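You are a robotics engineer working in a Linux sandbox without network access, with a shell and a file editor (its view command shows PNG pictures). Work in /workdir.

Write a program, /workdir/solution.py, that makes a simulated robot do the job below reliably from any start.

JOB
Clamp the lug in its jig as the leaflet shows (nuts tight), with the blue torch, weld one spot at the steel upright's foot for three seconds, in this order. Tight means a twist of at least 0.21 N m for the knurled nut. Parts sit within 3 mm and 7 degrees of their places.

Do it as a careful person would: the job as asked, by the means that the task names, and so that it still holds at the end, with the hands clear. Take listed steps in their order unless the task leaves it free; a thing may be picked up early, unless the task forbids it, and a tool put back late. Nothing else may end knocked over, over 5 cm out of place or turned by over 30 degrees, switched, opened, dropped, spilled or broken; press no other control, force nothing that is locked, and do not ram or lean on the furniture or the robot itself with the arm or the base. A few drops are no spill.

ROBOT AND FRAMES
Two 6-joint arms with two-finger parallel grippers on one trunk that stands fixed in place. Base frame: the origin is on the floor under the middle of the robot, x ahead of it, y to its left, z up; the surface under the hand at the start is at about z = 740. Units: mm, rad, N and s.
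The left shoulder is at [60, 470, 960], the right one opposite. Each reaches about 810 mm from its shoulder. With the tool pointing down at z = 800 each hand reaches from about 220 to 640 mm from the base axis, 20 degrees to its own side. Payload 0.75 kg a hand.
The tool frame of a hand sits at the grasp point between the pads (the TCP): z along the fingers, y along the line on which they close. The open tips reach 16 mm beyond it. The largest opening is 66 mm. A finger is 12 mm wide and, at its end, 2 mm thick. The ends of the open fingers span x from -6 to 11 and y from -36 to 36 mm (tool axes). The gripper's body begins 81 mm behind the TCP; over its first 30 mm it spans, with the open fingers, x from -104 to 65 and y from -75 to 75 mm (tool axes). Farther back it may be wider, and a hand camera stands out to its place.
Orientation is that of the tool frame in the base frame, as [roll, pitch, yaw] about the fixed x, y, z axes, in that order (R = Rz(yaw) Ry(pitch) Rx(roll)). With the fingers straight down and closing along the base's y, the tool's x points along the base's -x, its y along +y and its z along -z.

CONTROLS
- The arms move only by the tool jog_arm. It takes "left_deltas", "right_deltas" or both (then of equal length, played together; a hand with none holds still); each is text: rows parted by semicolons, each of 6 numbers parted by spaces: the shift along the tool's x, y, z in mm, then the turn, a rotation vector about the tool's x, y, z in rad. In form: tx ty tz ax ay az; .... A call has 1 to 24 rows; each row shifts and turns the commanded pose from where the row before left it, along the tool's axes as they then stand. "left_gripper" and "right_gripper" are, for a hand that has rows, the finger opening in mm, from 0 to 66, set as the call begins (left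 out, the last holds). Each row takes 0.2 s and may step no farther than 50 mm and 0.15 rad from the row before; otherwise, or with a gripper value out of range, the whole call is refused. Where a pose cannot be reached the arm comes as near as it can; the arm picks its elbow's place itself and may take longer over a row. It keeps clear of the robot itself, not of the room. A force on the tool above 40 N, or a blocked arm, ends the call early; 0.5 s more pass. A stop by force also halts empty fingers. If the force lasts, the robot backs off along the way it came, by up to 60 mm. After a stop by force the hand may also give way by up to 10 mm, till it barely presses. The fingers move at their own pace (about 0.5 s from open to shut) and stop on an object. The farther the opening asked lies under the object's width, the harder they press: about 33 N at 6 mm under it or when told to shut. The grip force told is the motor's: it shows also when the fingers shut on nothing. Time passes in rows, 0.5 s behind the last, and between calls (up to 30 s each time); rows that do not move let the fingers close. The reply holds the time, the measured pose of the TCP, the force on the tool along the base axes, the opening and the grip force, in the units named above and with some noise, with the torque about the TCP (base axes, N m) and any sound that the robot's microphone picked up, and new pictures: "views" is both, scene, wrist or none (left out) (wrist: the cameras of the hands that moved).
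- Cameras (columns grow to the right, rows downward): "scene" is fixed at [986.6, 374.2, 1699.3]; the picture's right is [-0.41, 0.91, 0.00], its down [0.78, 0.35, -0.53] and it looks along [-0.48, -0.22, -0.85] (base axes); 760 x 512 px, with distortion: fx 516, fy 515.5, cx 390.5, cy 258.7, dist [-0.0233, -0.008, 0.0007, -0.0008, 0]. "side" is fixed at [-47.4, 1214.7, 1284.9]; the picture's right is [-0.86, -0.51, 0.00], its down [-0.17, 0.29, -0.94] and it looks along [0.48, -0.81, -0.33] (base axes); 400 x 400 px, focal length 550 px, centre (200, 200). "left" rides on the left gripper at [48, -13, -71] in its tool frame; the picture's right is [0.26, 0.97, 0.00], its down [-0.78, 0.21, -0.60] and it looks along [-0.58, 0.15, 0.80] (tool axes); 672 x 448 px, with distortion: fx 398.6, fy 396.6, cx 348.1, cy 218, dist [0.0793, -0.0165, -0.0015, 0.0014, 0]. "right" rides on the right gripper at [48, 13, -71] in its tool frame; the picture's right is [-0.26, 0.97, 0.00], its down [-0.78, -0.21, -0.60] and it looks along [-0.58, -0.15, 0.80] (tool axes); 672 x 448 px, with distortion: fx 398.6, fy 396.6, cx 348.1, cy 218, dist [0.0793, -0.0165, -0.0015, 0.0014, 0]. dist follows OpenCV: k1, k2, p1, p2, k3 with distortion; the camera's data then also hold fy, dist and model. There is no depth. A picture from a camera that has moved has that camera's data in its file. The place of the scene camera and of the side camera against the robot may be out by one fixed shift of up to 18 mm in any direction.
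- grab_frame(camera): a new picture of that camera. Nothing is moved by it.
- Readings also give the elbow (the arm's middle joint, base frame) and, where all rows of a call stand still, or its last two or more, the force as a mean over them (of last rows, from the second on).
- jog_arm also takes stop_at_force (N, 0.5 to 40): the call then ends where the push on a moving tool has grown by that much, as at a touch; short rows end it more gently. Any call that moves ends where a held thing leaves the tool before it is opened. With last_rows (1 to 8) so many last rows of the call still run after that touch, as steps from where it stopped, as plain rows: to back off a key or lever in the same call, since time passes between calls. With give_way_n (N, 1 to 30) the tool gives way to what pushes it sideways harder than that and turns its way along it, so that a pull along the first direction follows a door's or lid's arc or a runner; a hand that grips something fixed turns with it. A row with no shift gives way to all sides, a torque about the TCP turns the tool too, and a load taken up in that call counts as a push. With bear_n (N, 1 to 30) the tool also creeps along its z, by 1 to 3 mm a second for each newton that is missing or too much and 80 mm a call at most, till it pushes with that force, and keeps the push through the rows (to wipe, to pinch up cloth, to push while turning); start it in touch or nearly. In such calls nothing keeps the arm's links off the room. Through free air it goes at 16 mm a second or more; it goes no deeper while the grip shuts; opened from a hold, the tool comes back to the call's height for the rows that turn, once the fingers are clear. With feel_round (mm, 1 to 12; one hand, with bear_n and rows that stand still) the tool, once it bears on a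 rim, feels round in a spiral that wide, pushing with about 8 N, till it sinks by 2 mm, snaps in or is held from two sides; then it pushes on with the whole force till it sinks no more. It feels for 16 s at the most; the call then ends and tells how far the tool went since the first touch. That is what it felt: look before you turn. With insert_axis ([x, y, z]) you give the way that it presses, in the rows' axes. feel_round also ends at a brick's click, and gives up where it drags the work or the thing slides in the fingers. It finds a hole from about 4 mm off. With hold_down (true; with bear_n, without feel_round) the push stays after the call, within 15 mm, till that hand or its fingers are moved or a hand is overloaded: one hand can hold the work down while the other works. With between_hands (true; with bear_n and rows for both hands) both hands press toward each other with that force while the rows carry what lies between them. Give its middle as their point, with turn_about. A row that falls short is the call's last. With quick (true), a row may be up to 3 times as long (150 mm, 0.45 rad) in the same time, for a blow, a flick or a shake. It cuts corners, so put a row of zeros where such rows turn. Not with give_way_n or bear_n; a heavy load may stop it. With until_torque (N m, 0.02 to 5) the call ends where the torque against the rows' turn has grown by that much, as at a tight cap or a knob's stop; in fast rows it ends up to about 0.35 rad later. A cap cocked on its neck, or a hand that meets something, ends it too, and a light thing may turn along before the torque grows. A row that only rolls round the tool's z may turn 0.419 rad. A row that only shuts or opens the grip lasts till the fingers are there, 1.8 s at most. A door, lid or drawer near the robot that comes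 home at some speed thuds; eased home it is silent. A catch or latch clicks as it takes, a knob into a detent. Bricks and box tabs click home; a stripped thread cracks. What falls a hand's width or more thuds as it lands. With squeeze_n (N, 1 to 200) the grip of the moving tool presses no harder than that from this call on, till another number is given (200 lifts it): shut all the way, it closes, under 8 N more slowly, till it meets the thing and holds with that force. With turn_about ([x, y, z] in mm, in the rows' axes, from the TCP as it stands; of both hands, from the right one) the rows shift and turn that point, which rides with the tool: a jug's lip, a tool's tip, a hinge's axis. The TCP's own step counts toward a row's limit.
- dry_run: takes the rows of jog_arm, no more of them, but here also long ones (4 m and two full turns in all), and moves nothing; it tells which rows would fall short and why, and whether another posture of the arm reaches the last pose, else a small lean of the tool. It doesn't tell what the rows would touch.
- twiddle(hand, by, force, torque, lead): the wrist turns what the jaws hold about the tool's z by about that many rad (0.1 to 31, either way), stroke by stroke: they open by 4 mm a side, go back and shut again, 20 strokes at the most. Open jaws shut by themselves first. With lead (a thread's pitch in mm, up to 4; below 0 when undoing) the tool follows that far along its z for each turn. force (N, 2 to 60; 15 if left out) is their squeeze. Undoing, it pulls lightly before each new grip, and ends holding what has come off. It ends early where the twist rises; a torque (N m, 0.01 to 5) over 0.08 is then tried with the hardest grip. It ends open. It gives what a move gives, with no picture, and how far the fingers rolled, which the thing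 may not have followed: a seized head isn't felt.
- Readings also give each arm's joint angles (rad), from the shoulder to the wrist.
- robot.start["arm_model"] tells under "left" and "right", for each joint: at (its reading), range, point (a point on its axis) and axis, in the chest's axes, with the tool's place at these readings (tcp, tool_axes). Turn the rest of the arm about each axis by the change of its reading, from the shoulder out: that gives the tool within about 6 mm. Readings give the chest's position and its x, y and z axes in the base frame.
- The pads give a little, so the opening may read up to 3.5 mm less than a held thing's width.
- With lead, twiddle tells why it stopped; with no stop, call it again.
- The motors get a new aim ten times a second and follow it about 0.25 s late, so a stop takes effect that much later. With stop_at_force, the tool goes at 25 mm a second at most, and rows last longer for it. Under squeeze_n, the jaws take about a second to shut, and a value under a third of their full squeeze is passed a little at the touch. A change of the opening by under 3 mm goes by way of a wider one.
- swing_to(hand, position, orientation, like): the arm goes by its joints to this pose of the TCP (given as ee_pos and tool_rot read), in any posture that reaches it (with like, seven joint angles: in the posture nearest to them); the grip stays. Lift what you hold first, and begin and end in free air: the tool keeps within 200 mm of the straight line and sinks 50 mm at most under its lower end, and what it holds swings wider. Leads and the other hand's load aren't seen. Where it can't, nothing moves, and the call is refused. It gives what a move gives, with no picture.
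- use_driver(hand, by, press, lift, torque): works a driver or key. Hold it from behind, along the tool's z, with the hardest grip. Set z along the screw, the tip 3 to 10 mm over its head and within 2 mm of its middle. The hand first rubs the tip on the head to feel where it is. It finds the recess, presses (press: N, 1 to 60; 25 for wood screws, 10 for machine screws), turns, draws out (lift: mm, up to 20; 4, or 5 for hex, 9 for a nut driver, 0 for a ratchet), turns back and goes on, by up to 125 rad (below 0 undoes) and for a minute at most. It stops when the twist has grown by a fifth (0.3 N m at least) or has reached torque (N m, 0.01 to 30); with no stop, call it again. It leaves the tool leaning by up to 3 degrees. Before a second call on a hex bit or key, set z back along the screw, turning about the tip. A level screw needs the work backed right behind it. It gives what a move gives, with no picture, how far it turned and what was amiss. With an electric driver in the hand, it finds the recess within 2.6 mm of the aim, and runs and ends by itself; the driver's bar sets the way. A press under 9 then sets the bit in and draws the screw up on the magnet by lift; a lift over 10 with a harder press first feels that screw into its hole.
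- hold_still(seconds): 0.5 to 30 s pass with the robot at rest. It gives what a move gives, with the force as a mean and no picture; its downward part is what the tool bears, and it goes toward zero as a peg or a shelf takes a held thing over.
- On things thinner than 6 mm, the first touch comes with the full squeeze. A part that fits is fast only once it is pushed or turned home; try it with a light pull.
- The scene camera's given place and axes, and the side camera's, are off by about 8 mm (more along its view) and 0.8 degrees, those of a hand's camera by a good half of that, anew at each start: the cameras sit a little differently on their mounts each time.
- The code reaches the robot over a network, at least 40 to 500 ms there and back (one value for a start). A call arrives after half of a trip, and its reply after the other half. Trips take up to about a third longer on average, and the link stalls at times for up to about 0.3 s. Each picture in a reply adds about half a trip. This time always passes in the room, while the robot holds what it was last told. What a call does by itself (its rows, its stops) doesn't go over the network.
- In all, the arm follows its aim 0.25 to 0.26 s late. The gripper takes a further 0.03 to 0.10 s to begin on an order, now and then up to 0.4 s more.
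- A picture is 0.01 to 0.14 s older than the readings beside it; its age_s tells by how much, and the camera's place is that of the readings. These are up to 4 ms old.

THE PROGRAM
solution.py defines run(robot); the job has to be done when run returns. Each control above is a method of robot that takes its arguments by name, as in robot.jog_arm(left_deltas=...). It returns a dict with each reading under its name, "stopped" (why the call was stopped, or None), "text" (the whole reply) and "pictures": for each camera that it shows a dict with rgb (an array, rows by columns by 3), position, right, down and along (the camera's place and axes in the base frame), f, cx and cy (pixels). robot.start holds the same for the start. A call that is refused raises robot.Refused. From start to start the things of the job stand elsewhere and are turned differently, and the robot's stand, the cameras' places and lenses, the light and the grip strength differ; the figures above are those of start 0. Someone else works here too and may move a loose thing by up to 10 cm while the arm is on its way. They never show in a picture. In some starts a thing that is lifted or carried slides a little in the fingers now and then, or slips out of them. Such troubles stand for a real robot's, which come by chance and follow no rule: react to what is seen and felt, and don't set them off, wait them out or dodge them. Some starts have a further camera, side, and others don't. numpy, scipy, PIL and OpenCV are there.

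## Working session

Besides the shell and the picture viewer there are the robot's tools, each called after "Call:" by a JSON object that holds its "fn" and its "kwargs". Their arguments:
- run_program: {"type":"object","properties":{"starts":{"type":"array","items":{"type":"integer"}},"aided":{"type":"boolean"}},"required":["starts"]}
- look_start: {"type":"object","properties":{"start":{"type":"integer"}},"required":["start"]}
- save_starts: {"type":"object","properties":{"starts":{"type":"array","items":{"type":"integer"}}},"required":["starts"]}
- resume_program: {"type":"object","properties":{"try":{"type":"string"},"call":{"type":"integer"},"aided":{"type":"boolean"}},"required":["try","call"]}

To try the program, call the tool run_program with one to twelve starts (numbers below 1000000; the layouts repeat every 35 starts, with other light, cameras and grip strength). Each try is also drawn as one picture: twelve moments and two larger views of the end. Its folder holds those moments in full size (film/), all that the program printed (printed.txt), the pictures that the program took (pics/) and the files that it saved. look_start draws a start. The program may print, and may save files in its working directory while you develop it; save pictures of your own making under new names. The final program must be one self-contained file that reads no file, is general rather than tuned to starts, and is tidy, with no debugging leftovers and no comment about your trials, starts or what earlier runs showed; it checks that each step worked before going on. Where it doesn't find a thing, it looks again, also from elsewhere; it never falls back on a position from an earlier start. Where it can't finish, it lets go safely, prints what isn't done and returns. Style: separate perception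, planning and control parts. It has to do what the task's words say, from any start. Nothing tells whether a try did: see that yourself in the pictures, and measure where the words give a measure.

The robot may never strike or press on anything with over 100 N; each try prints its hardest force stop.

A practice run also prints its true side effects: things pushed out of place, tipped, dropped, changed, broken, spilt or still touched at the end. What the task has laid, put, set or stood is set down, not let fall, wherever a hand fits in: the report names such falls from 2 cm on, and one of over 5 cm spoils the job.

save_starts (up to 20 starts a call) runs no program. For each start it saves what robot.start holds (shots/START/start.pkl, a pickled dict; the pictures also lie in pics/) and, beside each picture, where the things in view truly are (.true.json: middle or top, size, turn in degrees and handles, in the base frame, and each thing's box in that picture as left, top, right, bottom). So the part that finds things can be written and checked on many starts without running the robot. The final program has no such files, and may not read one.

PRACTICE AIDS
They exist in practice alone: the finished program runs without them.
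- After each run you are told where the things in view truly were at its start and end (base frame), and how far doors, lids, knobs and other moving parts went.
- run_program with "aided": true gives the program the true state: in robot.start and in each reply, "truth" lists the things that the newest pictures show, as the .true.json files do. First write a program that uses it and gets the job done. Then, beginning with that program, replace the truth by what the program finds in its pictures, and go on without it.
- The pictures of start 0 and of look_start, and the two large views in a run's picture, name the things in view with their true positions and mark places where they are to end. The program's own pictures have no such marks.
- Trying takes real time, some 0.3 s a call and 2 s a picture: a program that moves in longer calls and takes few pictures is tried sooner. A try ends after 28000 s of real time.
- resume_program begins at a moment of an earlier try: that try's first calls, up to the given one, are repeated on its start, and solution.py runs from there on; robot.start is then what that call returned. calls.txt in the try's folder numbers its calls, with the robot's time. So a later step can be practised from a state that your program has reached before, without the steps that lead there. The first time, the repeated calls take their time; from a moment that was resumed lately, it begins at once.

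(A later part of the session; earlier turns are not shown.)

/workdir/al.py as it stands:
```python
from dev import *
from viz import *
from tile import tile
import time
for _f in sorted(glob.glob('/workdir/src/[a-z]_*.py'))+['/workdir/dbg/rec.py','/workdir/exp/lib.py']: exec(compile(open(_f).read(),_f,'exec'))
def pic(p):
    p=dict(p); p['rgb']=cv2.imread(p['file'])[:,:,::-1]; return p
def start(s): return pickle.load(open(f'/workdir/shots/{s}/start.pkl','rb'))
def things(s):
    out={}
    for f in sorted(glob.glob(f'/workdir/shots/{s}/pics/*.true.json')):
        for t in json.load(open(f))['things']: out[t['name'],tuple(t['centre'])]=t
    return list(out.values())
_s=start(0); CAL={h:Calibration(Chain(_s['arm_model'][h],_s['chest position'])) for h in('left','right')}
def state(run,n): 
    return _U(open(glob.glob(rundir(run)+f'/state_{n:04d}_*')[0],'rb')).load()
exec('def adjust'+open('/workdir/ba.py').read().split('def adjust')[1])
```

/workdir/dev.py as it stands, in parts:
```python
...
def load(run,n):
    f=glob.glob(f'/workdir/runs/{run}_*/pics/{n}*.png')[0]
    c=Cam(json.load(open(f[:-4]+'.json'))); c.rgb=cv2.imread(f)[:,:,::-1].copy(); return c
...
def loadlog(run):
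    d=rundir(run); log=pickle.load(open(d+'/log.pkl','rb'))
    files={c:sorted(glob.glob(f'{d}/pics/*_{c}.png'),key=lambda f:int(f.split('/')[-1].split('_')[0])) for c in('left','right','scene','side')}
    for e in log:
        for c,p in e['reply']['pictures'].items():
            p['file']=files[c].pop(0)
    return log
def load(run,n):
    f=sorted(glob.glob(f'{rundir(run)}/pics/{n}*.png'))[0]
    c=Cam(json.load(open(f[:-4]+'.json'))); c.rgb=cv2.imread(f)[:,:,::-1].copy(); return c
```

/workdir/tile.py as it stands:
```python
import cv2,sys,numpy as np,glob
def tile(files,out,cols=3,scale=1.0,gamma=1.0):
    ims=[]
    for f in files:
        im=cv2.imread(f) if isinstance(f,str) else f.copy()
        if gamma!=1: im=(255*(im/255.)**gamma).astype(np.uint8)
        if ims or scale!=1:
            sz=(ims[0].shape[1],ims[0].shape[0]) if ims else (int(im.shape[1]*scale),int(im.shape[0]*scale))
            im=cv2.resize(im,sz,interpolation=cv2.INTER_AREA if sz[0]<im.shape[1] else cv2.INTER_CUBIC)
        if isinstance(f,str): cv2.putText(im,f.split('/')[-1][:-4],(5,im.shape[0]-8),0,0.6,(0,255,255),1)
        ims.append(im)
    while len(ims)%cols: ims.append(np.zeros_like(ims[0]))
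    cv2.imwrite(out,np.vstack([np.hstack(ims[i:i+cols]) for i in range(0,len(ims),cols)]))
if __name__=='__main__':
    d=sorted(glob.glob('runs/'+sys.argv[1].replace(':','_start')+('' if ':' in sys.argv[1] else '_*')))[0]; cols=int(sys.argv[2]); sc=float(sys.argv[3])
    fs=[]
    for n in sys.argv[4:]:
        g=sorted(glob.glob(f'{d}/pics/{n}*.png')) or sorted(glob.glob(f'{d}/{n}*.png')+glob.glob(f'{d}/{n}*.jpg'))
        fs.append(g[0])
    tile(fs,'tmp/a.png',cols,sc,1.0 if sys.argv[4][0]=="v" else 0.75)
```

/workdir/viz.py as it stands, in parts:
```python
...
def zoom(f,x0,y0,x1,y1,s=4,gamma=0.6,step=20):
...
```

```bash
cd /workdir; sed 's/array//g; s/  */ /g' runs/010_start17/printed.txt | grep -v "^\(left\|right\|chest\)_* \?\(joint\|elbow\|pos\|axes\|tool\|ee\|mom\)" | sed 's/moved \[(.*)\] F/F/' | cut -c1-260 | head -135
```

```text
136 left upright at [498.4 368.62 737.56 -0.29 0.23 -67.37] moved [-0.35 -0.91 -0.11 -0.23 0.03 -0.19] sup ['0.95 381', '0.73 88', '0.89 43', '0.74 39']
138 left upright at [498.2 368.11 737.66 -0.39 0.19 -67.39] moved [-0.19 -0.51 0.11 -0.1 0.02 -0.02] sup ['0.92 453', '0.71 120', '0.88 38', '0.60 54']
140 over tool [511.01 438.88 825.29] err [ 0.83 0.52 0.82 -0.03 -0.31 0.3 ] lag [ 6. -4. 16. 26. -5. -15.] F [ 0.1 -0.1 1.4] M [0.03 0.04 0.02] gap 24.0
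141 down tool [510.24 438.86 820.76] err [ 0.06 0.49 -0.71 0.01 -0.04 -0.2 ] lag [ 5. -6. 15. 28. -2. -15.] F [ 0.6 -0.3 2.1] M [-0.06 0.08 0.08] gap 24.0
142 shut tool [510.09 439.03 820.59] err [-0.1 0.67 -0.87 0.15 -0.11 -0.23] lag [ 5. -6. 13. 22. -0. -10.] F [-1. 1. 3.5] M [-0.05 -0.05 -0.04] gap 5.6
33.5
143 up tool [506.27 439.88 837.43] err [-3.91 1.52 -4.04 0.13 0.59 0.1 ] lag [ 4. -28. -6. 23. 1. -11.] F [ 0.9 -0.4 -5.1] M [-0.04 -0.05 0.01] gap 5.6
144 up tool [509.12 438.95 918.31] err [-1.06 0.58 -3.16 0.21 0.56 0.27] lag [ -4. -29. -2. 20. -4. -5.] F [ 0.4 0.1 -5. ] M [-0.06 -0.06 0.03] gap 5.6
H [ -16.19 -0. 65.86 -177.22 0.3 -31.31]
z 30
149 upright in jig [-14.26 -22.22 62.94 -0.58 -0.15 -2.07] H [-15.27 0.65 65.03 176.4 -0.25 31.5 ] ['0.96 115', '0.72 136', '0.71 298', '0.66 243'] F [-0.5 -1.2 0.3] [([430.0, -1.0, 831.0], -2.0, 1)]
z 14
152 upright in jig [-2.6 -8.51 42.82 0.36 0.17 -1.24] H [-15.43 0.31 65.15 176.67 0.39 31.98] ['0.94 146', '0.79 139', '0.73 289', '0.70 223'] F [ 0.2 -0.3 0.6] [([442.0, 12.0, 811.0], -1.0, 0)]
z 10
155 upright in jig [-2.59 -5.36 36.8 0.72 -0.09 -0.26] H [-15.51 -0.14 65.41 177.11 0.76 31.87] ['0.94 150', '0.74 140', '0.72 289', '0.72 237'] F [-1.9 2. -1.1] [([442.0, 14.0, 805.0], 1.0, 0)]
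z 8
158 upright in jig [-0.91 -5.47 36.11 0.55 -0.35 0.16] H [ -15.26 -0.28 65.23 -177.07 -0.46 -31.6 ] ['0.95 153', '0.72 142', '0.73 289', '0.72 238'] F [ 0.5 0.3 -0.8] [([444.0, 14.0, 805.0], 1.0, 1)]
z 6
161 upright in jig [-0.44 -5.52 32.31 -0.32 -0.13 0.06] H [-15.43 0.3 65.3 176.73 0.26 31.88] ['0.93 155', '0.79 125', '0.74 287', '0.73 211'] F [ 1.1 -2.1 0.4] [([444.0, 15.0, 801.0], 1.0, 1)]
z 3
164 upright in jig [-0.26 -5.51 31.36 -0.44 -0.12 0.03] H [-15.42 0.29 65.26 176.74 0.27 31.87] ['0.93 157', '0.78 125', '0.74 287', '0.72 209'] F [-4.8 6.5 -1.7] [([445.0, 15.0, 800.0], 1.0, 1)]
z -1
167 upright in jig [-0.45 -5.56 28.48 0.06 -0.4 -0.19] H [-15.46 0.34 65.38 176.75 0.09 31.83] ['0.93 155', '0.80 127', '0.74 287', '0.74 227'] F [-4. 7.5 -0.1] [([444.0, 15.0, 797.0], 0.0, 1)]
168 open tool [436.7 13.4 835.62] err [-0.4 -0.14 1.6 -0.02 -0.32 -0.39] lag [ -7. -7. 13. 4. -14. -9.] F [-2.9 3.3 0.7] M [0. 0.02 0.04] gap 23.6
171 right upright_seated at [444.52 14.92 766.39 -0.01 -0.06 -0.56] moved [-0.48 0.92 -1.61 -0.01 -0.06 -0.56] sup ['0.85 207', '0.66 283', '0.63 202', '0.27 130', '0.68 108']
[([445.0, 15.0, 796.0], 0.0, 0)]
175 left gusset at [498.24 368.78 738.53 -0.46 0.43 -66.89] moved [0.04 0.67 0.87 0.07 0.23 0.5 ] sup ['0.96 316', '0.79 44', '0.72 38']
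177 left gusset at [497.89 368.79 738.64 -0.59 0.37 -66.91] moved [-0.36 0.01 0.1 -0.13 0.03 -0.02] sup ['0.94 341', '0.70 64', '0.70 60']
179 over tool [544.02 388.41 787.34] err [ 0.37 -0.08 0.14 -0.06 0.22 -0.27] lag [ 10. -19. 32. 16. -27. 4.] F [-6.7 0.2 1.3] M [-0.02 0.08 0.05] gap 23.6
180 down tool [543.97 388.9 784.55] err [ 0.32 0.4 0.35 -0.05 0.16 -0.19] lag [ 9. -21. 45. 16. -30. -6.] F [-2.6 -0.9 1.4] M [-0.06 -0.05 -0.04] gap 23.6
181 shut tool [544.46 388.68 783.44] err [ 0.81 0.19 -0.75 -0.02 0.04 -0.09] lag [ 9. -23. 46. 16. -26. -4.] F [6.6 0.2 4.2] M [-0.02 0.1 -0.1 ] gap 4.8
32.9
182 up tool [542.55 389.47 799.34] err [-1.11 0.98 -4.85 0.22 0.14 0.12] lag [ 9. -50. 35. 13. -15. -3.] F [ 6.1 -0.7 -4.2] M [-0.05 -0.08 -0.01] gap 4.8
183 up tool [544.23 388.16 882.69] err [ 0.57 -0.33 -1.5 -0.17 -0.12 0.29] lag [ 9. -49. 25. 16. -13. -2.] F [ 0.5 0. -3.8] M [ 0.04 -0.07 -0.06] gap 4.8
H [ -6.71 -0. 30.02 -116.1 116.47 -20.63]
z 30
188 gusset in jig [25.54 13.77 62.75 -0.96 0.06 0.65] H [ -6.71 0.28 29.54 -115.46 117.87 -20.43] ['0.71 273', '0.72 82', '0.86 148', '0.56 104'] F [ 0.5 -0.3 2.2] [([470.0, 34.0, 817.0], 0.0, 1), ([567.0, 333.0, 771.0], -67.0, 0)]
z 14
191 gusset in jig [25.95 14.76 43.25 0.21 -0.51 -1.09] H [ -6.47 -0.14 29.03 -117.07 115.93 -20.07] ['0.66 147', '0.70 87', '0.76 163', '0.51 96'] F [-5.8 5.5 2.1] [([470.0, 35.0, 798.0], 0.0, 1), ([567.0, 333.0, 771.0], -67.0, 0)]
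z 10
194 gusset in jig [26.03 12.78 38.36 -0.64 -0.78 0.05] H [ -7.43 -0.16 29.81 -116.32 115.47 -20.5 ] ['0.58 150', '0.67 79', '0.64 168', '0.52 95'] F [-3.1 3.1 0.8] [([470.0, 32.0, 794.0], 1.0, 1), ([567.0, 333.0, 771.0], -67.0, 0)]
z 8
197 gusset in jig [23.54 13.14 34.49 0.06 0.73 1.08] H [ -7.27 0.24 30.11 -115.81 116.85 -20.68] ['0.47 115', '0.69 78', '0.62 178', '0.46 86'] F [-6.1 5.2 0.8] [([468.0, 33.0, 791.0], 1.0, 2), ([567.0, 333.0, 771.0], -67.0, 0)]
z 6
200 gusset in jig [24.12 13.52 33.42 1.14 -0.12 -0.39] H [ -8.13 0.14 30.09 -115.8 115.41 -21.68] ['0.46 119', '0.74 77', '0.58 178', '0.50 83'] F [-4.2 4.1 1.3] [([469.0, 32.0, 790.0], 0.0, 2), ([567.0, 333.0, 771.0], -67.0, 0)]
z 3
203 gusset in jig [25.12 13.44 31.5 0.76 0.06 -0.21] H [ -7.31 0.1 29.57 -116.69 115.5 -21.08] ['0.49 116', '0.73 79', '0.69 180', '0.49 81'] F [-2.3 1.5 2.8] [([470.0, 33.0, 787.0], 1.0, 2), ([567.0, 333.0, 771.0], -67.0, 0)]
z -1
206 gusset in jig [25.05 13.35 26.96 0.96 0.24 0.01] H [ -7.7 0.3 29.89 -116.7 115.41 -21.73] ['0.62 115', '0.76 66', '0.71 181', '0.53 68'] F [-0.2 0.4 2.7] [([470.0, 33.0, 782.0], 1.0, 1), ([567.0, 333.0, 771.0], -67.0, 0)]
207 open tool [469.31 35.58 795.88] err [ 0.55 0.74 -1.31 0.14 0.27 0.07] lag [ 3. -17. 42. -0. -26. 8.] F [-2.3 2.2 0.6] M [-0.03 -0.06 0.05] gap 23.8
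210 right gusset_seated at [471.03 32.23 766.91 -0.05 -0.2 -0.03] moved [ 1.03 0.23 -1.09 -0.05 -0.2 -0.03] sup ['0.70 77', '0.72 181', '0.81 175', '0.18 56', '0.27 54', '0.14 125']
[([470.0, 33.0, 782.0], 1.0, 0), ([567.0, 333.0, 771.0], -67.0, 0)]
213 left gusset at [498.39 370.17 738.21 -0.21 0.58 -66.78] moved [ 0.5 1.38 -0.43 0.41 -0.03 0.13] sup ['0.96 280', '0.72 45']
215 left gusset at [498.02 369.64 738.82 -0.29 0.7 -66.74] moved [-0.37 -0.53 0.61 0. 0.13 0.04] sup ['0.94 265', '0.62 64']
217 over tool [563.62 333. 786.16] err [-1.41 -0.37 -2.02 0.03 0.01 0.23] lag [ 9. -16. 38. 15. -18. 8.] F [-0.8 -0.1 2. ] M [0.02 0.09 0.03] gap 23.8
219 down tool [565.07 333.21 784.89] err [ 0.04 -0.17 -0.29 0.1 0.18 -0.04] lag [ 10. -21. 38. 13. -29. 9.] F [-7.3 1.5 0.4] M [ 0. -0.07 0.07] gap 23.8
220 shut tool [566.53 332.63 784.22] err [ 1.49 -0.75 -0.95 -0.1 -0.26 -0.01] lag [ 9. -22. 37. 16. -20. 8.] F [ 3.4 -0.6 4. ] M [0.11 0.15 0.01] gap 4.8
33.2
221 up tool [565.46 333.68 802.42] err [ 0.42 0.31 -2.75 0.06 -0.17 -0.09] lag [ 9. -49. 33. 13. -17. -1.] F [ 2.7 -0.3 -3.3] M [ 0.02 -0.11 -0.06] gap 4.8
222 up tool [564.6 334.08 881.98] err [-0.44 0.7 -3.19 -0.03 0.09 0.07] lag [ 8. -49. 25. 15. -12. -2.] F [ 0.6 -0.3 -3.5] M [ 0. -0.06 -0.06] gap 4.8
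H [ -4.11 -0. 30.74 -121.87 121.93 -10.62]
z 20
226 gusset in jig [-29.49 111.84 31.48 0.85 -0.34 -0.42] H [ -4.25 0.03 30.22 -122.24 121.55 -11.19] ['0.94 62', '0.85 93', '0.84 186', '0.74 42'] F [0.7 0.1 2.6] [([470.0, 33.0, 782.0], 1.0, 0), ([417.0, 132.0, 786.0], 0.0, 1)]
z 6
229 gusset in jig [-32.25 112.18 13.84 0.73 0.28 0.39] H [ -4.27 0.11 30.2 -122.07 121.76 -11.36] ['0.95 50', '0.78 92', '0.83 186', '0.00 0'] F [0.1 0.1 2.3] [([470.0, 33.0, 782.0], 1.0, 0), ([415.0, 132.0, 769.0], 1.0, 0)]
z 2
232 gusset in jig [-30.97 111.35 9.1 0.16 0.07 0.1 ] H [ -4.29 0.1 30.28 -122.01 121.8 -11.29] ['0.96 51', '0.81 92', '0.84 186', '0.00 0'] F [-4.5 3.2 1.6] [([470.0, 33.0, 782.0], 1.0, 0), ([416.0, 132.0, 764.0], 0.0, 1)]
z 0
235 gusset in jig [-29.71 109.67 7.03 -0.41 -0.27 0.23] H [ -4.35 0.15 30.55 -121.9 121.99 -11.16] ['0.96 61', '0.78 92', '0.83 186', '0.00 0'] F [-1.8 1.7 1.2] [([470.0, 33.0, 782.0], 1.0, 0), ([418.0, 130.0, 762.0], 0.0, 1)]
z -2
238 gusset in jig [-29.27 109.66 6.48 -0.24 -0.12 0.5 ] H [ -4.33 0.16 30.51 -121.86 122.03 -11.19] ['0.96 63', '0.78 92', '0.83 183', '0.00 0'] F [-3.4 2.5 2.4] [([470.0, 33.0, 782.0], 1.0, 0), ([418.0, 130.0, 762.0], 1.0, 1)]
239 open tool [416.25 130.4 775.92] err [ 1.35 -0.95 0.73 -0.37 0.02 0.32] lag [ 4. -6. 24. 7. -22. -3.] F [-3. 1.6 2.1] M [0.04 0.01 0.01] gap 23.8
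242 right gusset_seated at [415. 130. 747. 0. 0. 0.] moved [0. 0. 0. 0. 0. 0.] sup ['0.00 0', '0.84 187', '0.80 183', '0.25 61', '0.74 53', '0.20 124', '0.71 53']
[([470.0, 33.0, 782.0], 1.0, 0), ([419.0, 130.0, 762.0], 1.0, 0)]
245 left gusset at [415.94 130.2 746.72 -0.04 -0.02 0.3 ] moved [ 0.94 0.2 -0.28 -0.04 -0.02 0.3 ] sup ['0.73 59', '0.61 254', '0.24 49', '0.58 26', '0.00 0', '0.00 0', '0.00 0']
247 left gusset at [415.67 129.58 745.9 -0.09 0.09 0.24] moved [-0.28 -0.62 -0.82 -0.06 0.1 -0.06] sup ['0.74 91', '0.43 204', '0.00 0', '0.00 0', '0.00 0', '0.00 0', '0.00 0']
249 over tool [415.61 135.74 776.11] err [-0.06 -0.38 -0.53 -0.17 0.32 -0.12] lag [ 7. -4. 19. -17. -23. 29.] F [-3.8 2.2 1.6] M [ 0. 0.05 -0.02] gap 23.6
250 down tool [416.06 136.47 773.66] err [ 0.38 0.35 0.02 -0.06 -0.23 0.13] lag [ -3. -1. 25. -11. -15. 22.] F [1.3 0.4 1.5] M [0.03 0.04 0.06] gap 23.6
251 shut tool [415.45 135.98 773.37] err [-0.23 -0.13 -0.27 -0.07 -0.23 0.07] lag [ -1. -2. 24. -9. -14. 20.] F [0. 0.5 3.3] M [ 0.02 -0.05 0.07] gap 4.8
33.2
252 up tool [414.65 135.81 793.07] err [-1.03 -0.31 -0.57 0.16 0.04 -0.15] lag [ -0. -28. 25. -15. -15. 20.] F [ 2.4 -1.2 -4.3] M [-0.01 -0.09 0.02] gap 4.8
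253 up tool [415.42 135.66 871.21] err [-0.26 -0.46 -2.43 -0.43 -0.05 0.08] lag [ 7. -28. 9. 5. -6. -1.] F [ 0.8 -0.1 -3.2] M [-0.03 -0.04 0.01] gap 4.8
H [ -10.35 -0. 26.66 -107.39 107.28 -34.16]
z 30
257 gusset in jig [-8.27 26.67 54.47 -0.24 -0.61 1.29] H [ -10.2 0.34 27.86 -107.03 107.56 -34.01] ['0.47 232', '0.76 81', '0.86 141', '0.49 77'] F [ 5.3 15.1 1.5] [([470.0, 33.0, 782.0], 1.0, 0), ([436.0, 46.0, 810.0], 1.0, 1)]
z 14
260 gusset in jig [-8.71 23.58 50.24 -0.7 -0.51 2.05] H [ -10.19 0.34 27.95 -107.07 107.53 -33.94] ['0.47 227', '0.75 81', '0.85 151', '0.52 77'] F [ 1. 22.2 9.6] [([470.0, 33.0, 782.0], 1.0, 0), ([436.0, 43.0, 806.0], 2.0, 1)]
z 10
263 gusset in jig [-7.94 22.23 49.21 -1.09 -0.99 1.99] H [ -10.1 0.31 27.91 -107.15 107.58 -33.8 ] ['0.47 235', '0.73 81', '0.83 151', '0.49 78'] F [ 8.2 16.9 6.8] [([470.0, 33.0, 782.0], 1.0, 0), ([437.0, 42.0, 805.0], 2.0, 1)]
z 8
267 gusset in jig [-9.23 23.52 46.67 -0.1 -0.85 2.2 ] H [ -10.24 0.21 27.66 -107.09 107.08 -33.96] ['0.50 199', '0.76 80', '0.84 159', '0.53 74'] F [ 5.8 18.3 5.3] [([470.0, 33.0, 782.0], 1.0, 0), ([435.0, 43.0, 803.0], 3.0, 1)]
z 6
271 gusset in jig [-10.5 23.3 45.68 -0.02 -0.72 2.12] H [ -10.36 0.23 27.56 -106.85 107.09 -34.23] ['0.47 199', '0.77 80', '0.82 163', '0.50 75'] F [ 3.4 20. 6.4] [([470.0, 33.0, 782.0], 1.0, 0), ([434.0, 43.0, 802.0], 2.0, 1)]
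z 3
275 gusset in jig [-9.99 22.94 46.26 -0.29 -1.3 1.84] H [ -10.33 0.25 27.68 -106.93 107.14 -34.15] ['0.49 205', '0.76 81', '0.80 165', '0.53 76'] F [ 4.3 19.8 8.6] [([470.0, 33.0, 782.0], 1.0, 0), ([434.0, 42.0, 802.0], 2.0, 1)]
z -1
279 gusset in jig [-8.09 21.37 45.51 -0.75 -1.66 2.27] H [ -10.32 0.23 27.72 -106.99 107.08 -34.09] ['0.50 214', '0.73 82', '0.83 162', '0.54 75'] F [ 4.7 20.7 11.5] [([470.0, 33.0, 782.0], 1.0, 0), ([436.0, 41.0, 801.0], 3.0, 2)]
280 open tool [435.28 46.36 813.25] err [17.63 8.23 17.9 -0.78 -1.74 2.14] lag [-161. 59. 17. -46. -15. 21.] F [ 7.2 17.6 9. ] M [-0.95 1.19 -1.79] gap 23.8
283 right gusset_seated at [420.03 34.66 767.26 -0.12 0.02 0.85] moved [ 0.03 2.66 -0.74 -0.12 0.02 0.85] sup ['0.28 85', '0.84 166', '0.66 150', '0.29 45', '0.72 56', '0.25 122', '0.70 52']
[([470.0, 33.0, 782.0], 1.0, 0), ([436.0, 41.0, 790.0], 2.0, 0)]
 STOP left stopped in row 5 (left hand): the arm was blocked (hand on the other arm); the commanded pose is now the measured one []
== checkpoint lug call 286 t=251
(np.float64(0.6856312796182071), (45, 20, 45), (0, 30, 1), (-70, 0), ([ 0.32, 0.35, 83.02, 10.33]), ([-0. , 0.7 , -0.71]))
289 right torch at [ 462.38 -260.16 739.41 0.15 -0.37 90. ] moved [-2.62 -0.16 -0.59 0.34 -0.14 -0. ] sup ['0.83 212', '0.83 231']
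291 right torch at [ 462.23 -260.31 739.77 0.24 -0.45 89.96] moved [-0.15 -0.15 0.36 0.1 0.01 -0.04] sup ['0.79 153', '0.78 253']
293 over tool [ 461.82 -315.08 823.07] err [-0.18 0.46 -0.91 0.01 -0.03 -0.15] lag [ -1. 43. -15. -24. -16. 0.] F [0.6 0. 1.6] M [-0.07 0.01 -0.01] gap 50.0
296 down tool [ 461.93 -315.48 821.67] err [-0.07 0.06 0.69 -0.04 -0.1 0.1 ] lag [ -2. 20. -12. -25. -22. 11.] F [ 4.5 0.8 -3. ] M [0.02 0.06 0.02] gap 50.0
297 shut tool [ 461.83 -315.58 821.77] err [-0.17 -0.04 0.79 -0.04 -0.1 0.1 ] lag [ -2. 20. -13. -25. -22. 11.] F [3.9 1.2 0.5] M [ 0. -0.02 -0.01] gap 31.6
33.5
298 up tool [ 459.76 -317.06 834.66] err [-2.24 -1.53 -6.32 -0.27 0.83 0.29] lag [ 0. 5. -23. -22. -22. 14.] F [-1.4 -0.4 -7.7] M [-0.05 -0.09 0.01] gap 31.6
299 up tool [ 463. -315.88 915.59] err [ 1. -0.34 -5.39 -0.08 0.77 -0.17] lag [ 12. -2. -17. -24. -22. 10.] F [ 1. 0. -8.2] M [ 0.03 -0.06 -0.01] gap 31.6
H [ 44.1 0. 32.7 -173.82 -0.19 -46.5 ]
300 right torch doubt 2.3 0.28 moved [-0.25 -0.53 -1.63 0.37 -0.14 -0.07] sup 0.78 73 sd [0.5 1.31 1.14 0.48 0.22 0.17] 0.4s
 held [ 44.43 0.12 32.01 -173.59 -0.6 -46.69] sup 0.83 225 world [ 462.66 -262.46 909.06 1.21 0.11 89.59]
[([466.0, -261.0, 890.0], -90.0, 1), ([466.0, -260.0, 929.0], None, None), ([613.0, -409.0, 784.0], None, None)]
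302 right torch doubt 1.1 0.26 moved [0. 0. 0. 0. 0. 0.] sup 0.00 0 sd [3.11 3.11 3.11 0.81 0.81 0.81] 0.1s
 held [ 44.45 0.04 31.89 -173.58 -0.7 -46.65] sup 0.70 224 world [ 396.14 -137.18 927.54 32.91 33.7 34.74]
[([385.0, -131.0, 913.0], -135.0, 47), ([411.0, -142.0, 940.0], None, None), ([501.0, -342.0, 819.0], None, None)]
306 torch in jig [ -54.77 -130.64 129.13 31.7 33.25 35.58] H [ 44.29 -0.09 31.8 172.71 -0.05 43.96] ['0.00 0', '0.74 197', '0.00 0', '0.81 171'] F [ 2.5 -0.6 -0.6] [([378.0, -105.0, 854.0], -134.0, 48), ([405.0, -117.0, 880.0], None, None), ([499.0, -337.0, 80
310 torch in jig [ -56.59 -123.71 116.43 33.54 34.74 35.24] H [ 43.98 -0.34 32.42 172.16 -0.51 44.56] ['0.00 0', '0.73 199', '0.00 0', '0.75 228'] F [-2.3 -4. -3. ] [([376.0, -98.0, 841.0], -134.0, 50), ([404.0, -111.0, 866.0], None, None), ([499.0, -336.0, 80
313 torch in jig [ -52.81 -121.42 114.18 34.49 35.26 34.61] H [ 44.94 -0.25 32.5 173.06 -0.19 44.96] ['0.37 1', '0.72 193', '0.00 0', '0.78 271'] F [-2.3 -4. -3. ] [([376.0, -97.0, 841.0], -134.0, 50), ([404.0, -110.0, 866.0], None, None), ([499.0, -335.0, 804
== checkpoint weld call 317 t=302
time: 471.2
left_force: [3.6, -7.5, 0.2]
left_mean force: [3.41, -6.97, -0.27]
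left_finger_gap: 34.4
left_finger_force: 33.1
right_force: [-0.2, -2.4, -2.7]
right_mean force: [-0.83, -2.83, -3.08]
right_finger_gap: 31.6
right_finger_force: 33.2
heard: click
stops so far: 1 [{'name': 'blue torch trigger', 'centre': [400.0, -107.0, 863.0], 'handles': [[403.0, -108.0, 866.0]], 'moves': 'slides', 'axis': [-0.7, 0.32, -0.63], 'now': 5.1, 'shut_open': [0.0, 5.0]}]
taken [{'name': 'blue torch trigger', 'centre': [400.0, -107.0, 863.0], 'handles': [[403.0, -108.0, 866.0]], 'moves': 'slides', 'axis': [-0.7, 0.32, -0.63], 'now': 5.1, 'shut_open': [0.0, 5.0]}]
time: 472.3
```

View /workdir/runs/010_start17/film.png

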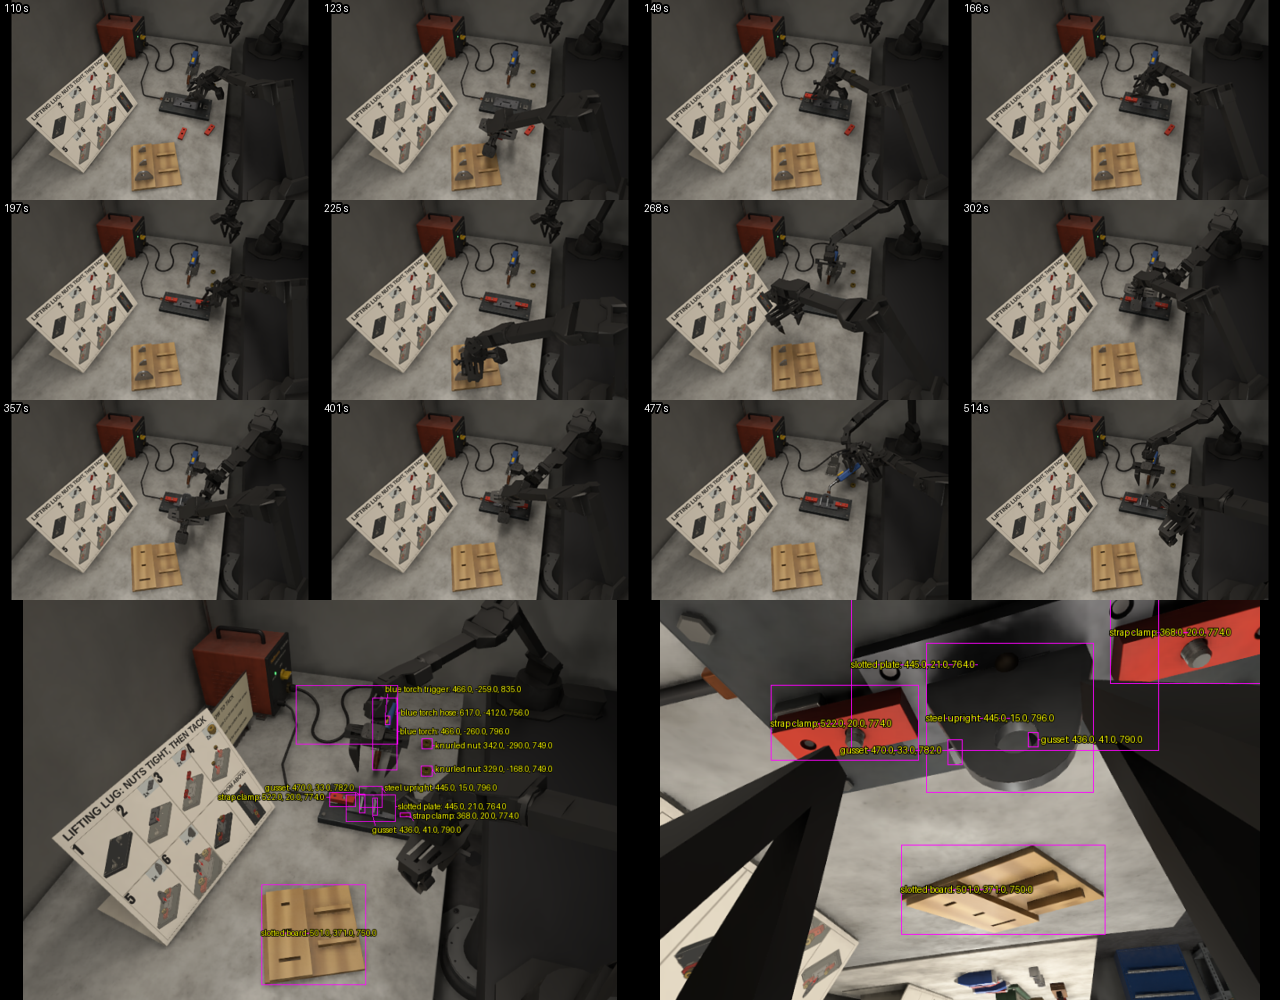

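```bash
cd /workdir; grep -n "heard\|^time\|STOP\| sq " runs/010_start17/printed.txt | cut -c1-220; ls runs/010_start17/pics | tail -12; python3 tile.py 010:17 3 .95 v0152a v0152b v0191a v0191b v0313a v0313b
```

```text
101:   STOP left stopped in row 5 (left hand): the arm was blocked (hand on the other arm); the commanded pose is now the measured one []
123:time: 471.2
145:heard: click
148:time: 472.3
171:320 sq tool [388.18 -95.22 864.35] err [ 1.7   0.83  0.18 -0.22 -0.37  0.11] lag [  2. -17.  -3. -20.  -2.  14.] F [ 4.2 -6.6 -1.3] M [0.28 0.24 0.05] gap 34.4
172:320 sq tool [ 356.68 -142.23  876.96] err [-0.51  0.3   0.68 -0.02 -0.49  0.17] lag [ 10.  42. -15.  11. -10.  -3.] F [-2.3 -4.  -3. ] M [-0.05 -0.22  0.42] gap 31.6
173:time: 473.5
366_left.json
366_left.png
371_right.json
371_right.png
374_right.json
374_right.png
376_right.json
376_right.png
385_right.json
385_right.png
389_right.json
389_right.png
```

View /workdir/tmp/a.png

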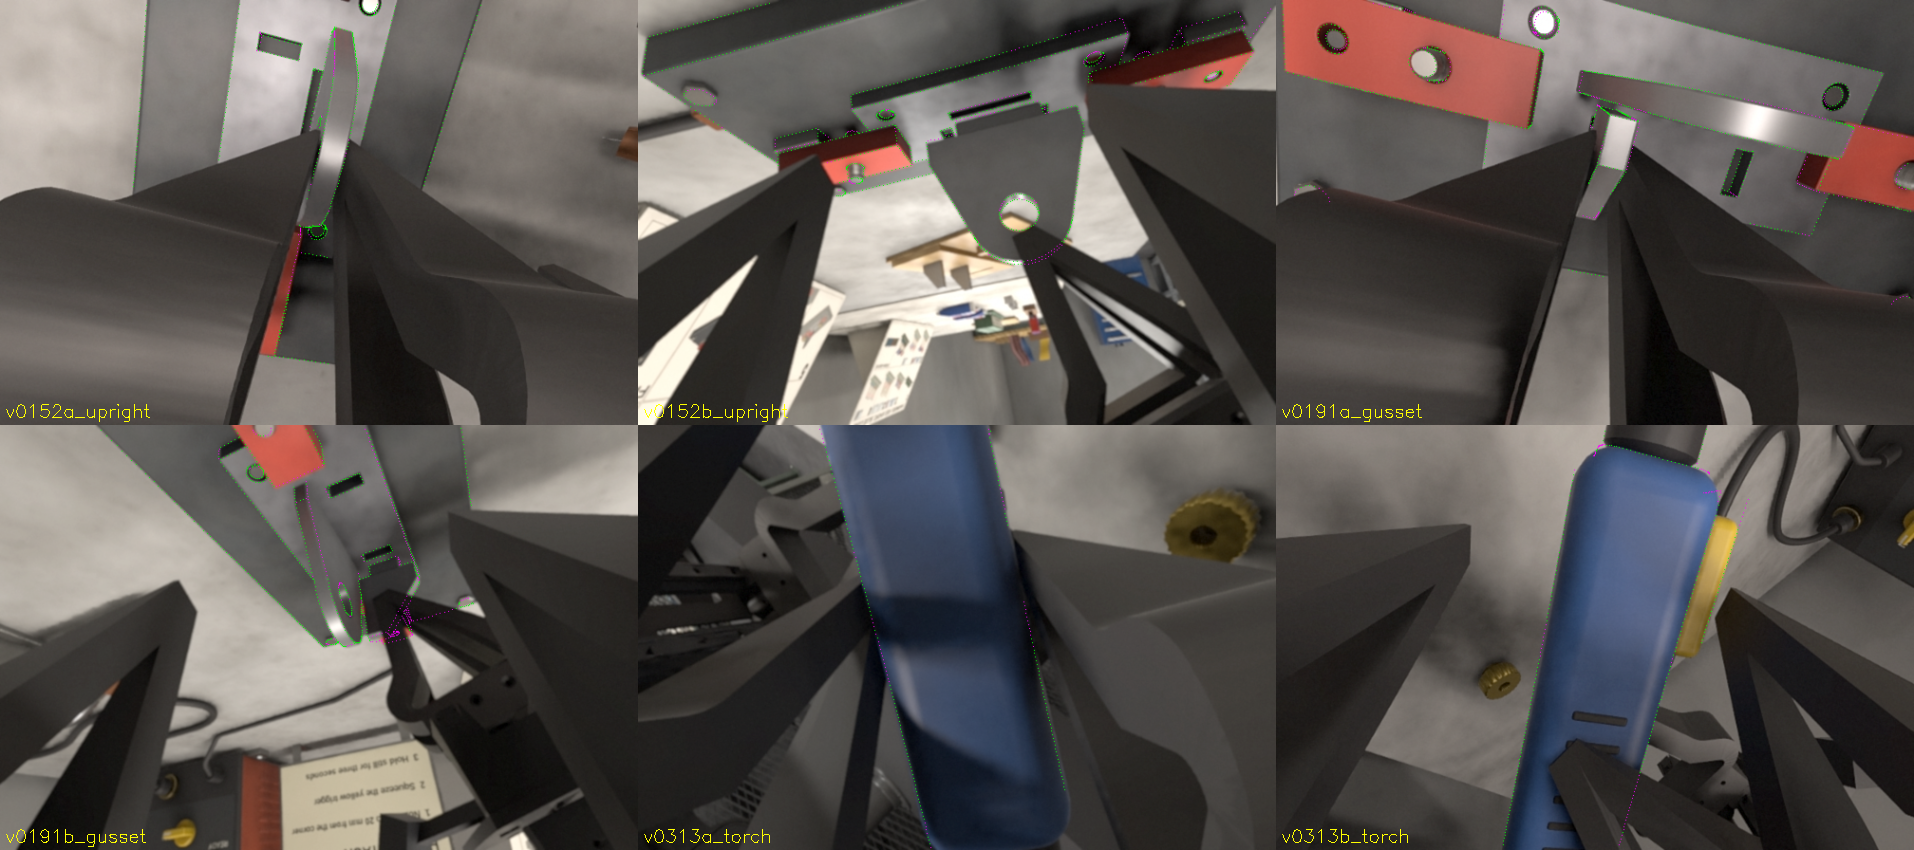

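```bash
cd /workdir; cat > tmp/x.py <<'E'
from al import *
log={e['n']:e for e in loadlog('010:17')}
f=lambda n,c='right':log[n]['reply']['pictures'][c]['file']
tile([zoom(f(344),250,10,490,170,3,.7),zoom(f(149),290,70,530,230,3,.6),zoom(f(188),340,100,460,180,6,.6),zoom(f(170),290,50,530,210,3,.6)],'tmp/a.png',2)
for n in range(317,323): print(n,log[n]['name'],log[n]['reply'].get('time'),log[n]['reply'].get('heard'),[k for k in log[n]['reply'] if not k.startswith(('left','right','chest'))])
E
python3 - < tmp/x.py
```

```text
Traceback (most recent call last):
  File "<stdin>", line 4, in <module>
  File "<stdin>", line 3, in <lambda>
KeyError: 'right'
```

View /workdir/tmp/a.png

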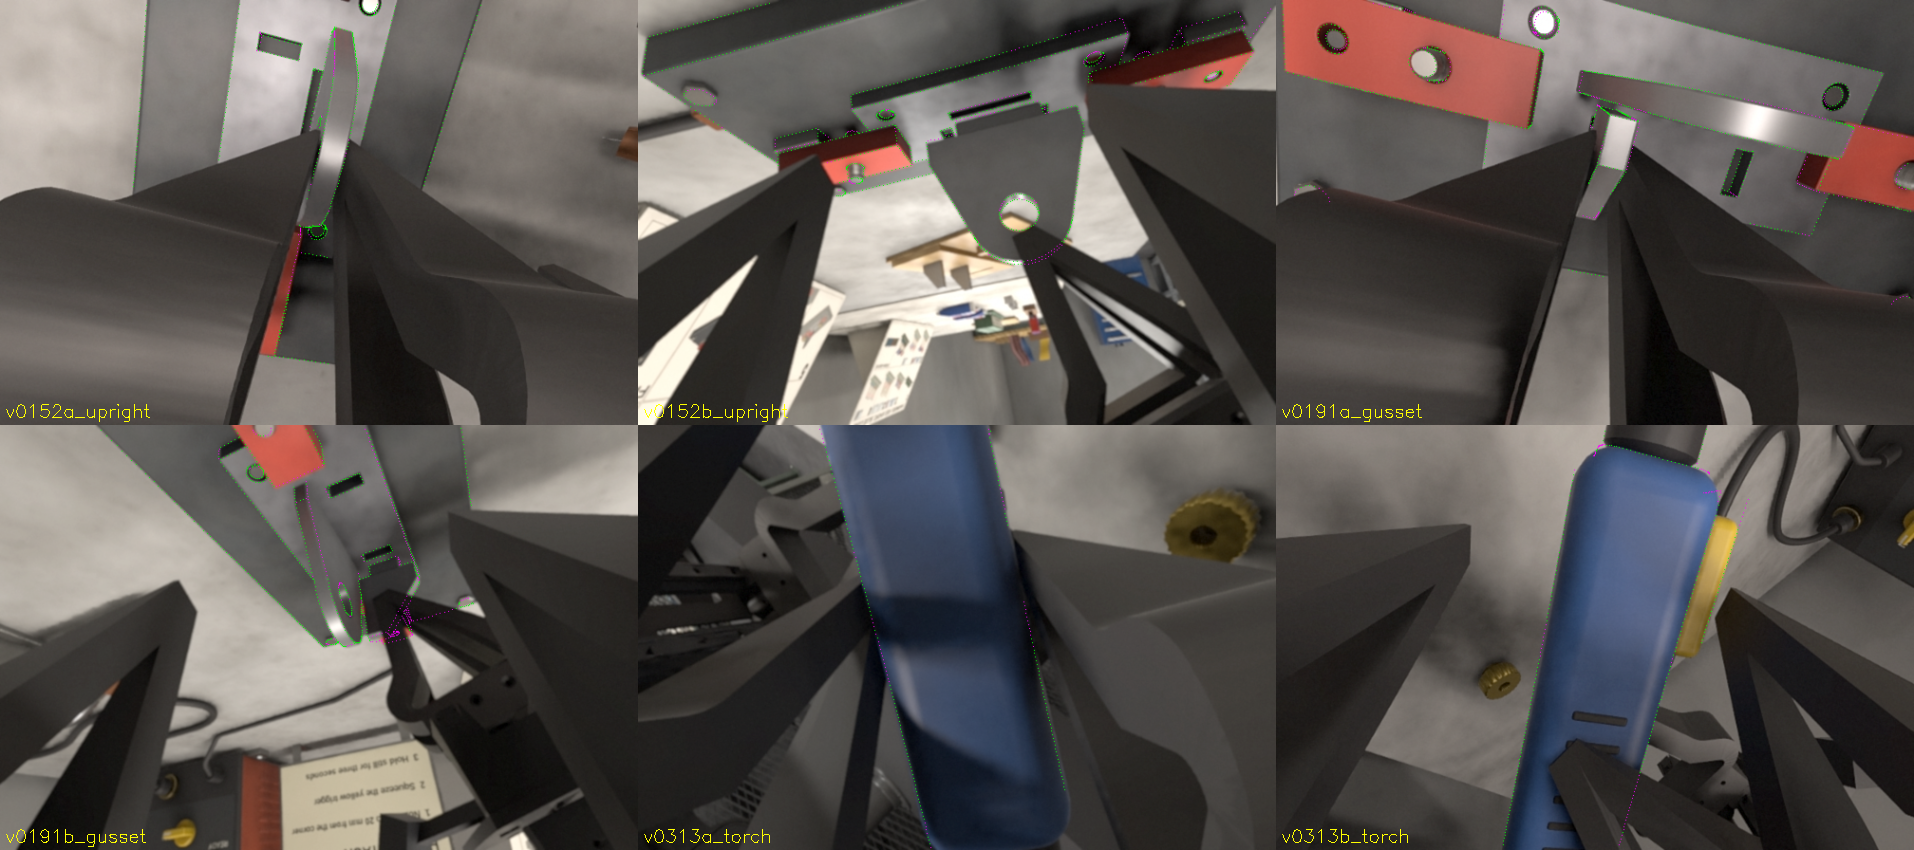

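```bash
cd /workdir; sed -i 's/f(170)/f(171)/' tmp/x.py; python3 - < tmp/x.py
```

```text
317 jog_arm 469.6 None ['stopped', 'text', 'time', 'stops so far', 'truth', 'pictures']
318 jog_arm 471.2 click ['stopped', 'text', 'time', 'heard', 'stops so far', 'truth', 'pictures']
319 grab_frame None None ['stopped', 'text', 'taken', 'truth', 'pictures']
320 jog_arm 472.3 None ['stopped', 'text', 'time', 'stops so far', 'truth', 'pictures']
321 jog_arm 473.5 None ['stopped', 'text', 'time', 'stops so far', 'truth', 'pictures']
322 grab_frame None None ['stopped', 'text', 'taken', 'truth', 'pictures']
```

View /workdir/tmp/a.png

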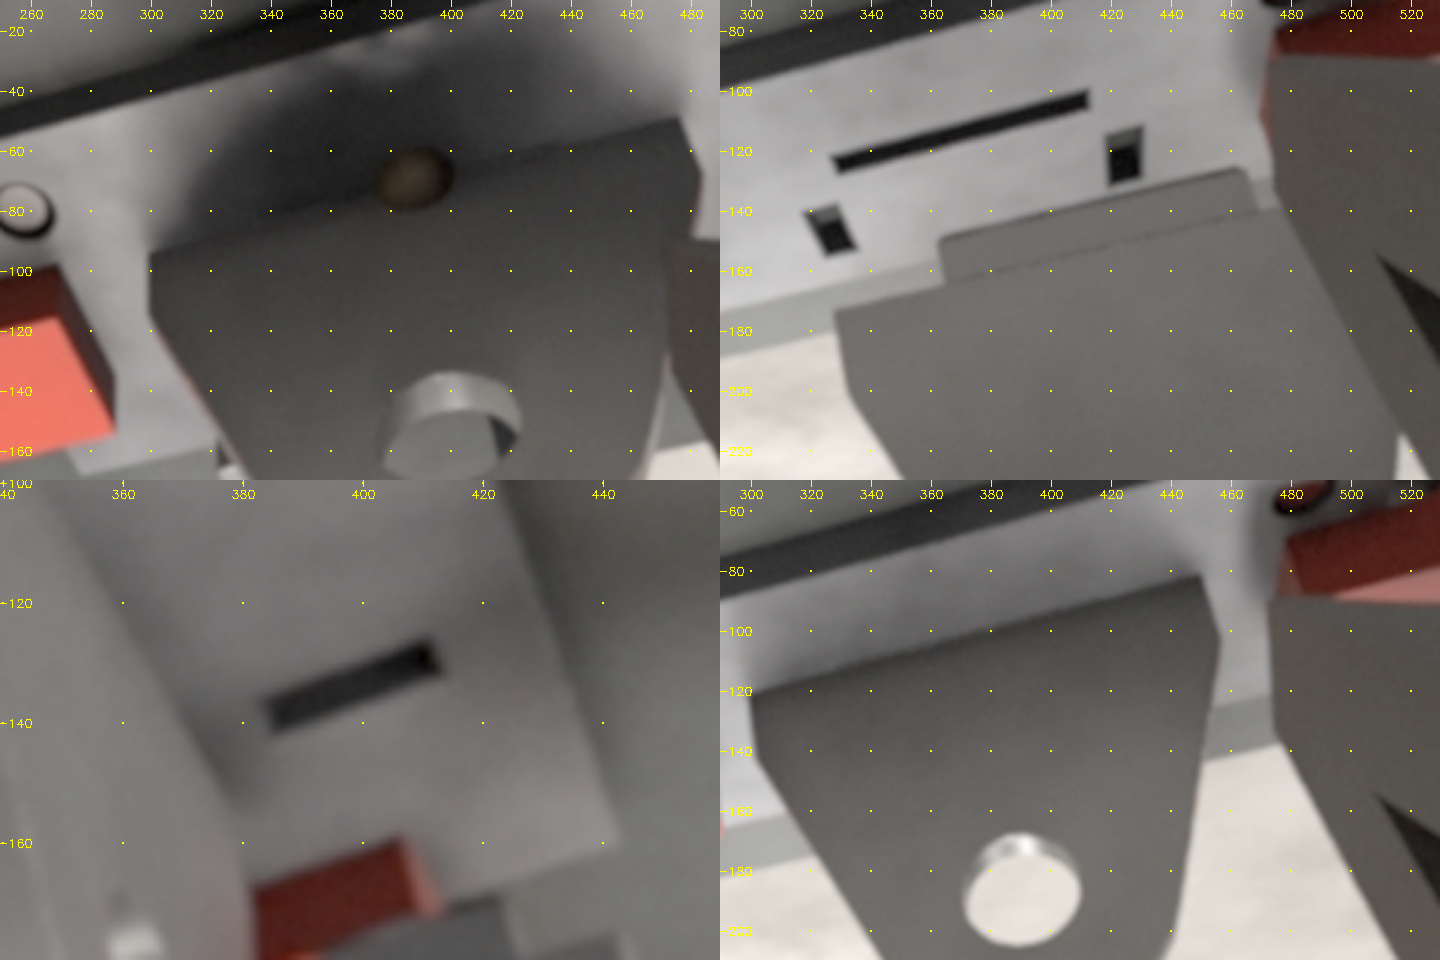

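```bash
cd /workdir; cat > tmp/x.py <<'E'
from al import *
import collections
D=collections.defaultdict(list); meds=[]
for s in range(35):
    for h in('left','right'):
        f=glob.glob(f'shots/{s}/pics/*_{h}.png')[0]; rgb=cv2.imread(f)[:,:,::-1].astype(np.float32)
        lg=np.log(cv2.GaussianBlur(rgb,(0,0),1.2)+8); c=lg[...,:2]-lg[...,1:]; m=np.median(c.reshape(-1,2),0); c-=m; meds.append(m)
        for t in json.load(open(f[:-4]+'.true.json'))['things']:
            l,tp,r,b=t['box']; x=c[max(tp,0):b,max(l,0):r].reshape(-1,2); n=np.linalg.norm(x,axis=1)
            if (n>.2).sum()>40 and (n>.2).mean()>.25: D[t['name']].append(np.median(x[n>.2],0))
print(np.percentile(meds,[0,50,100],axis=0).T)
for k,v in D.items(): print(k,len(v),*np.percentile(v,[0,10,50,90,100],axis=0).T)
ims=[]
for s in (3,12,19,22,28,31):
    f=glob.glob(f'shots/{s}/pics/*_{"left" if s%2 else "right"}.png')[0]; rgb=cv2.imread(f)[:,:,::-1].astype(np.float32)
    lg=np.log(cv2.GaussianBlur(rgb,(0,0),1.2)+8); c=lg[...,:2]-lg[...,1:]; c-=np.median(c.reshape(-1,2),0)
    im=cv2.imread(f); n=np.linalg.norm(c,axis=2); hue=np.degrees(np.arctan2(c[...,1],c[...,0]))
    for col,(a,b) in {(0,0,255):(-20,25),(0,255,0):(35,62),(0,255,255):(62,90),(255,0,0):(-150,-105)}.items(): im[(n>.2)&(hue>a)&(hue<b)]=col
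    ims.append(im)
tile(ims,'tmp/a.png',3,.7)
E
python3 - < tmp/x.py
```

```text
Traceback (most recent call last):
  File "<stdin>", line 9, in <module>
KeyError: 'box'
```

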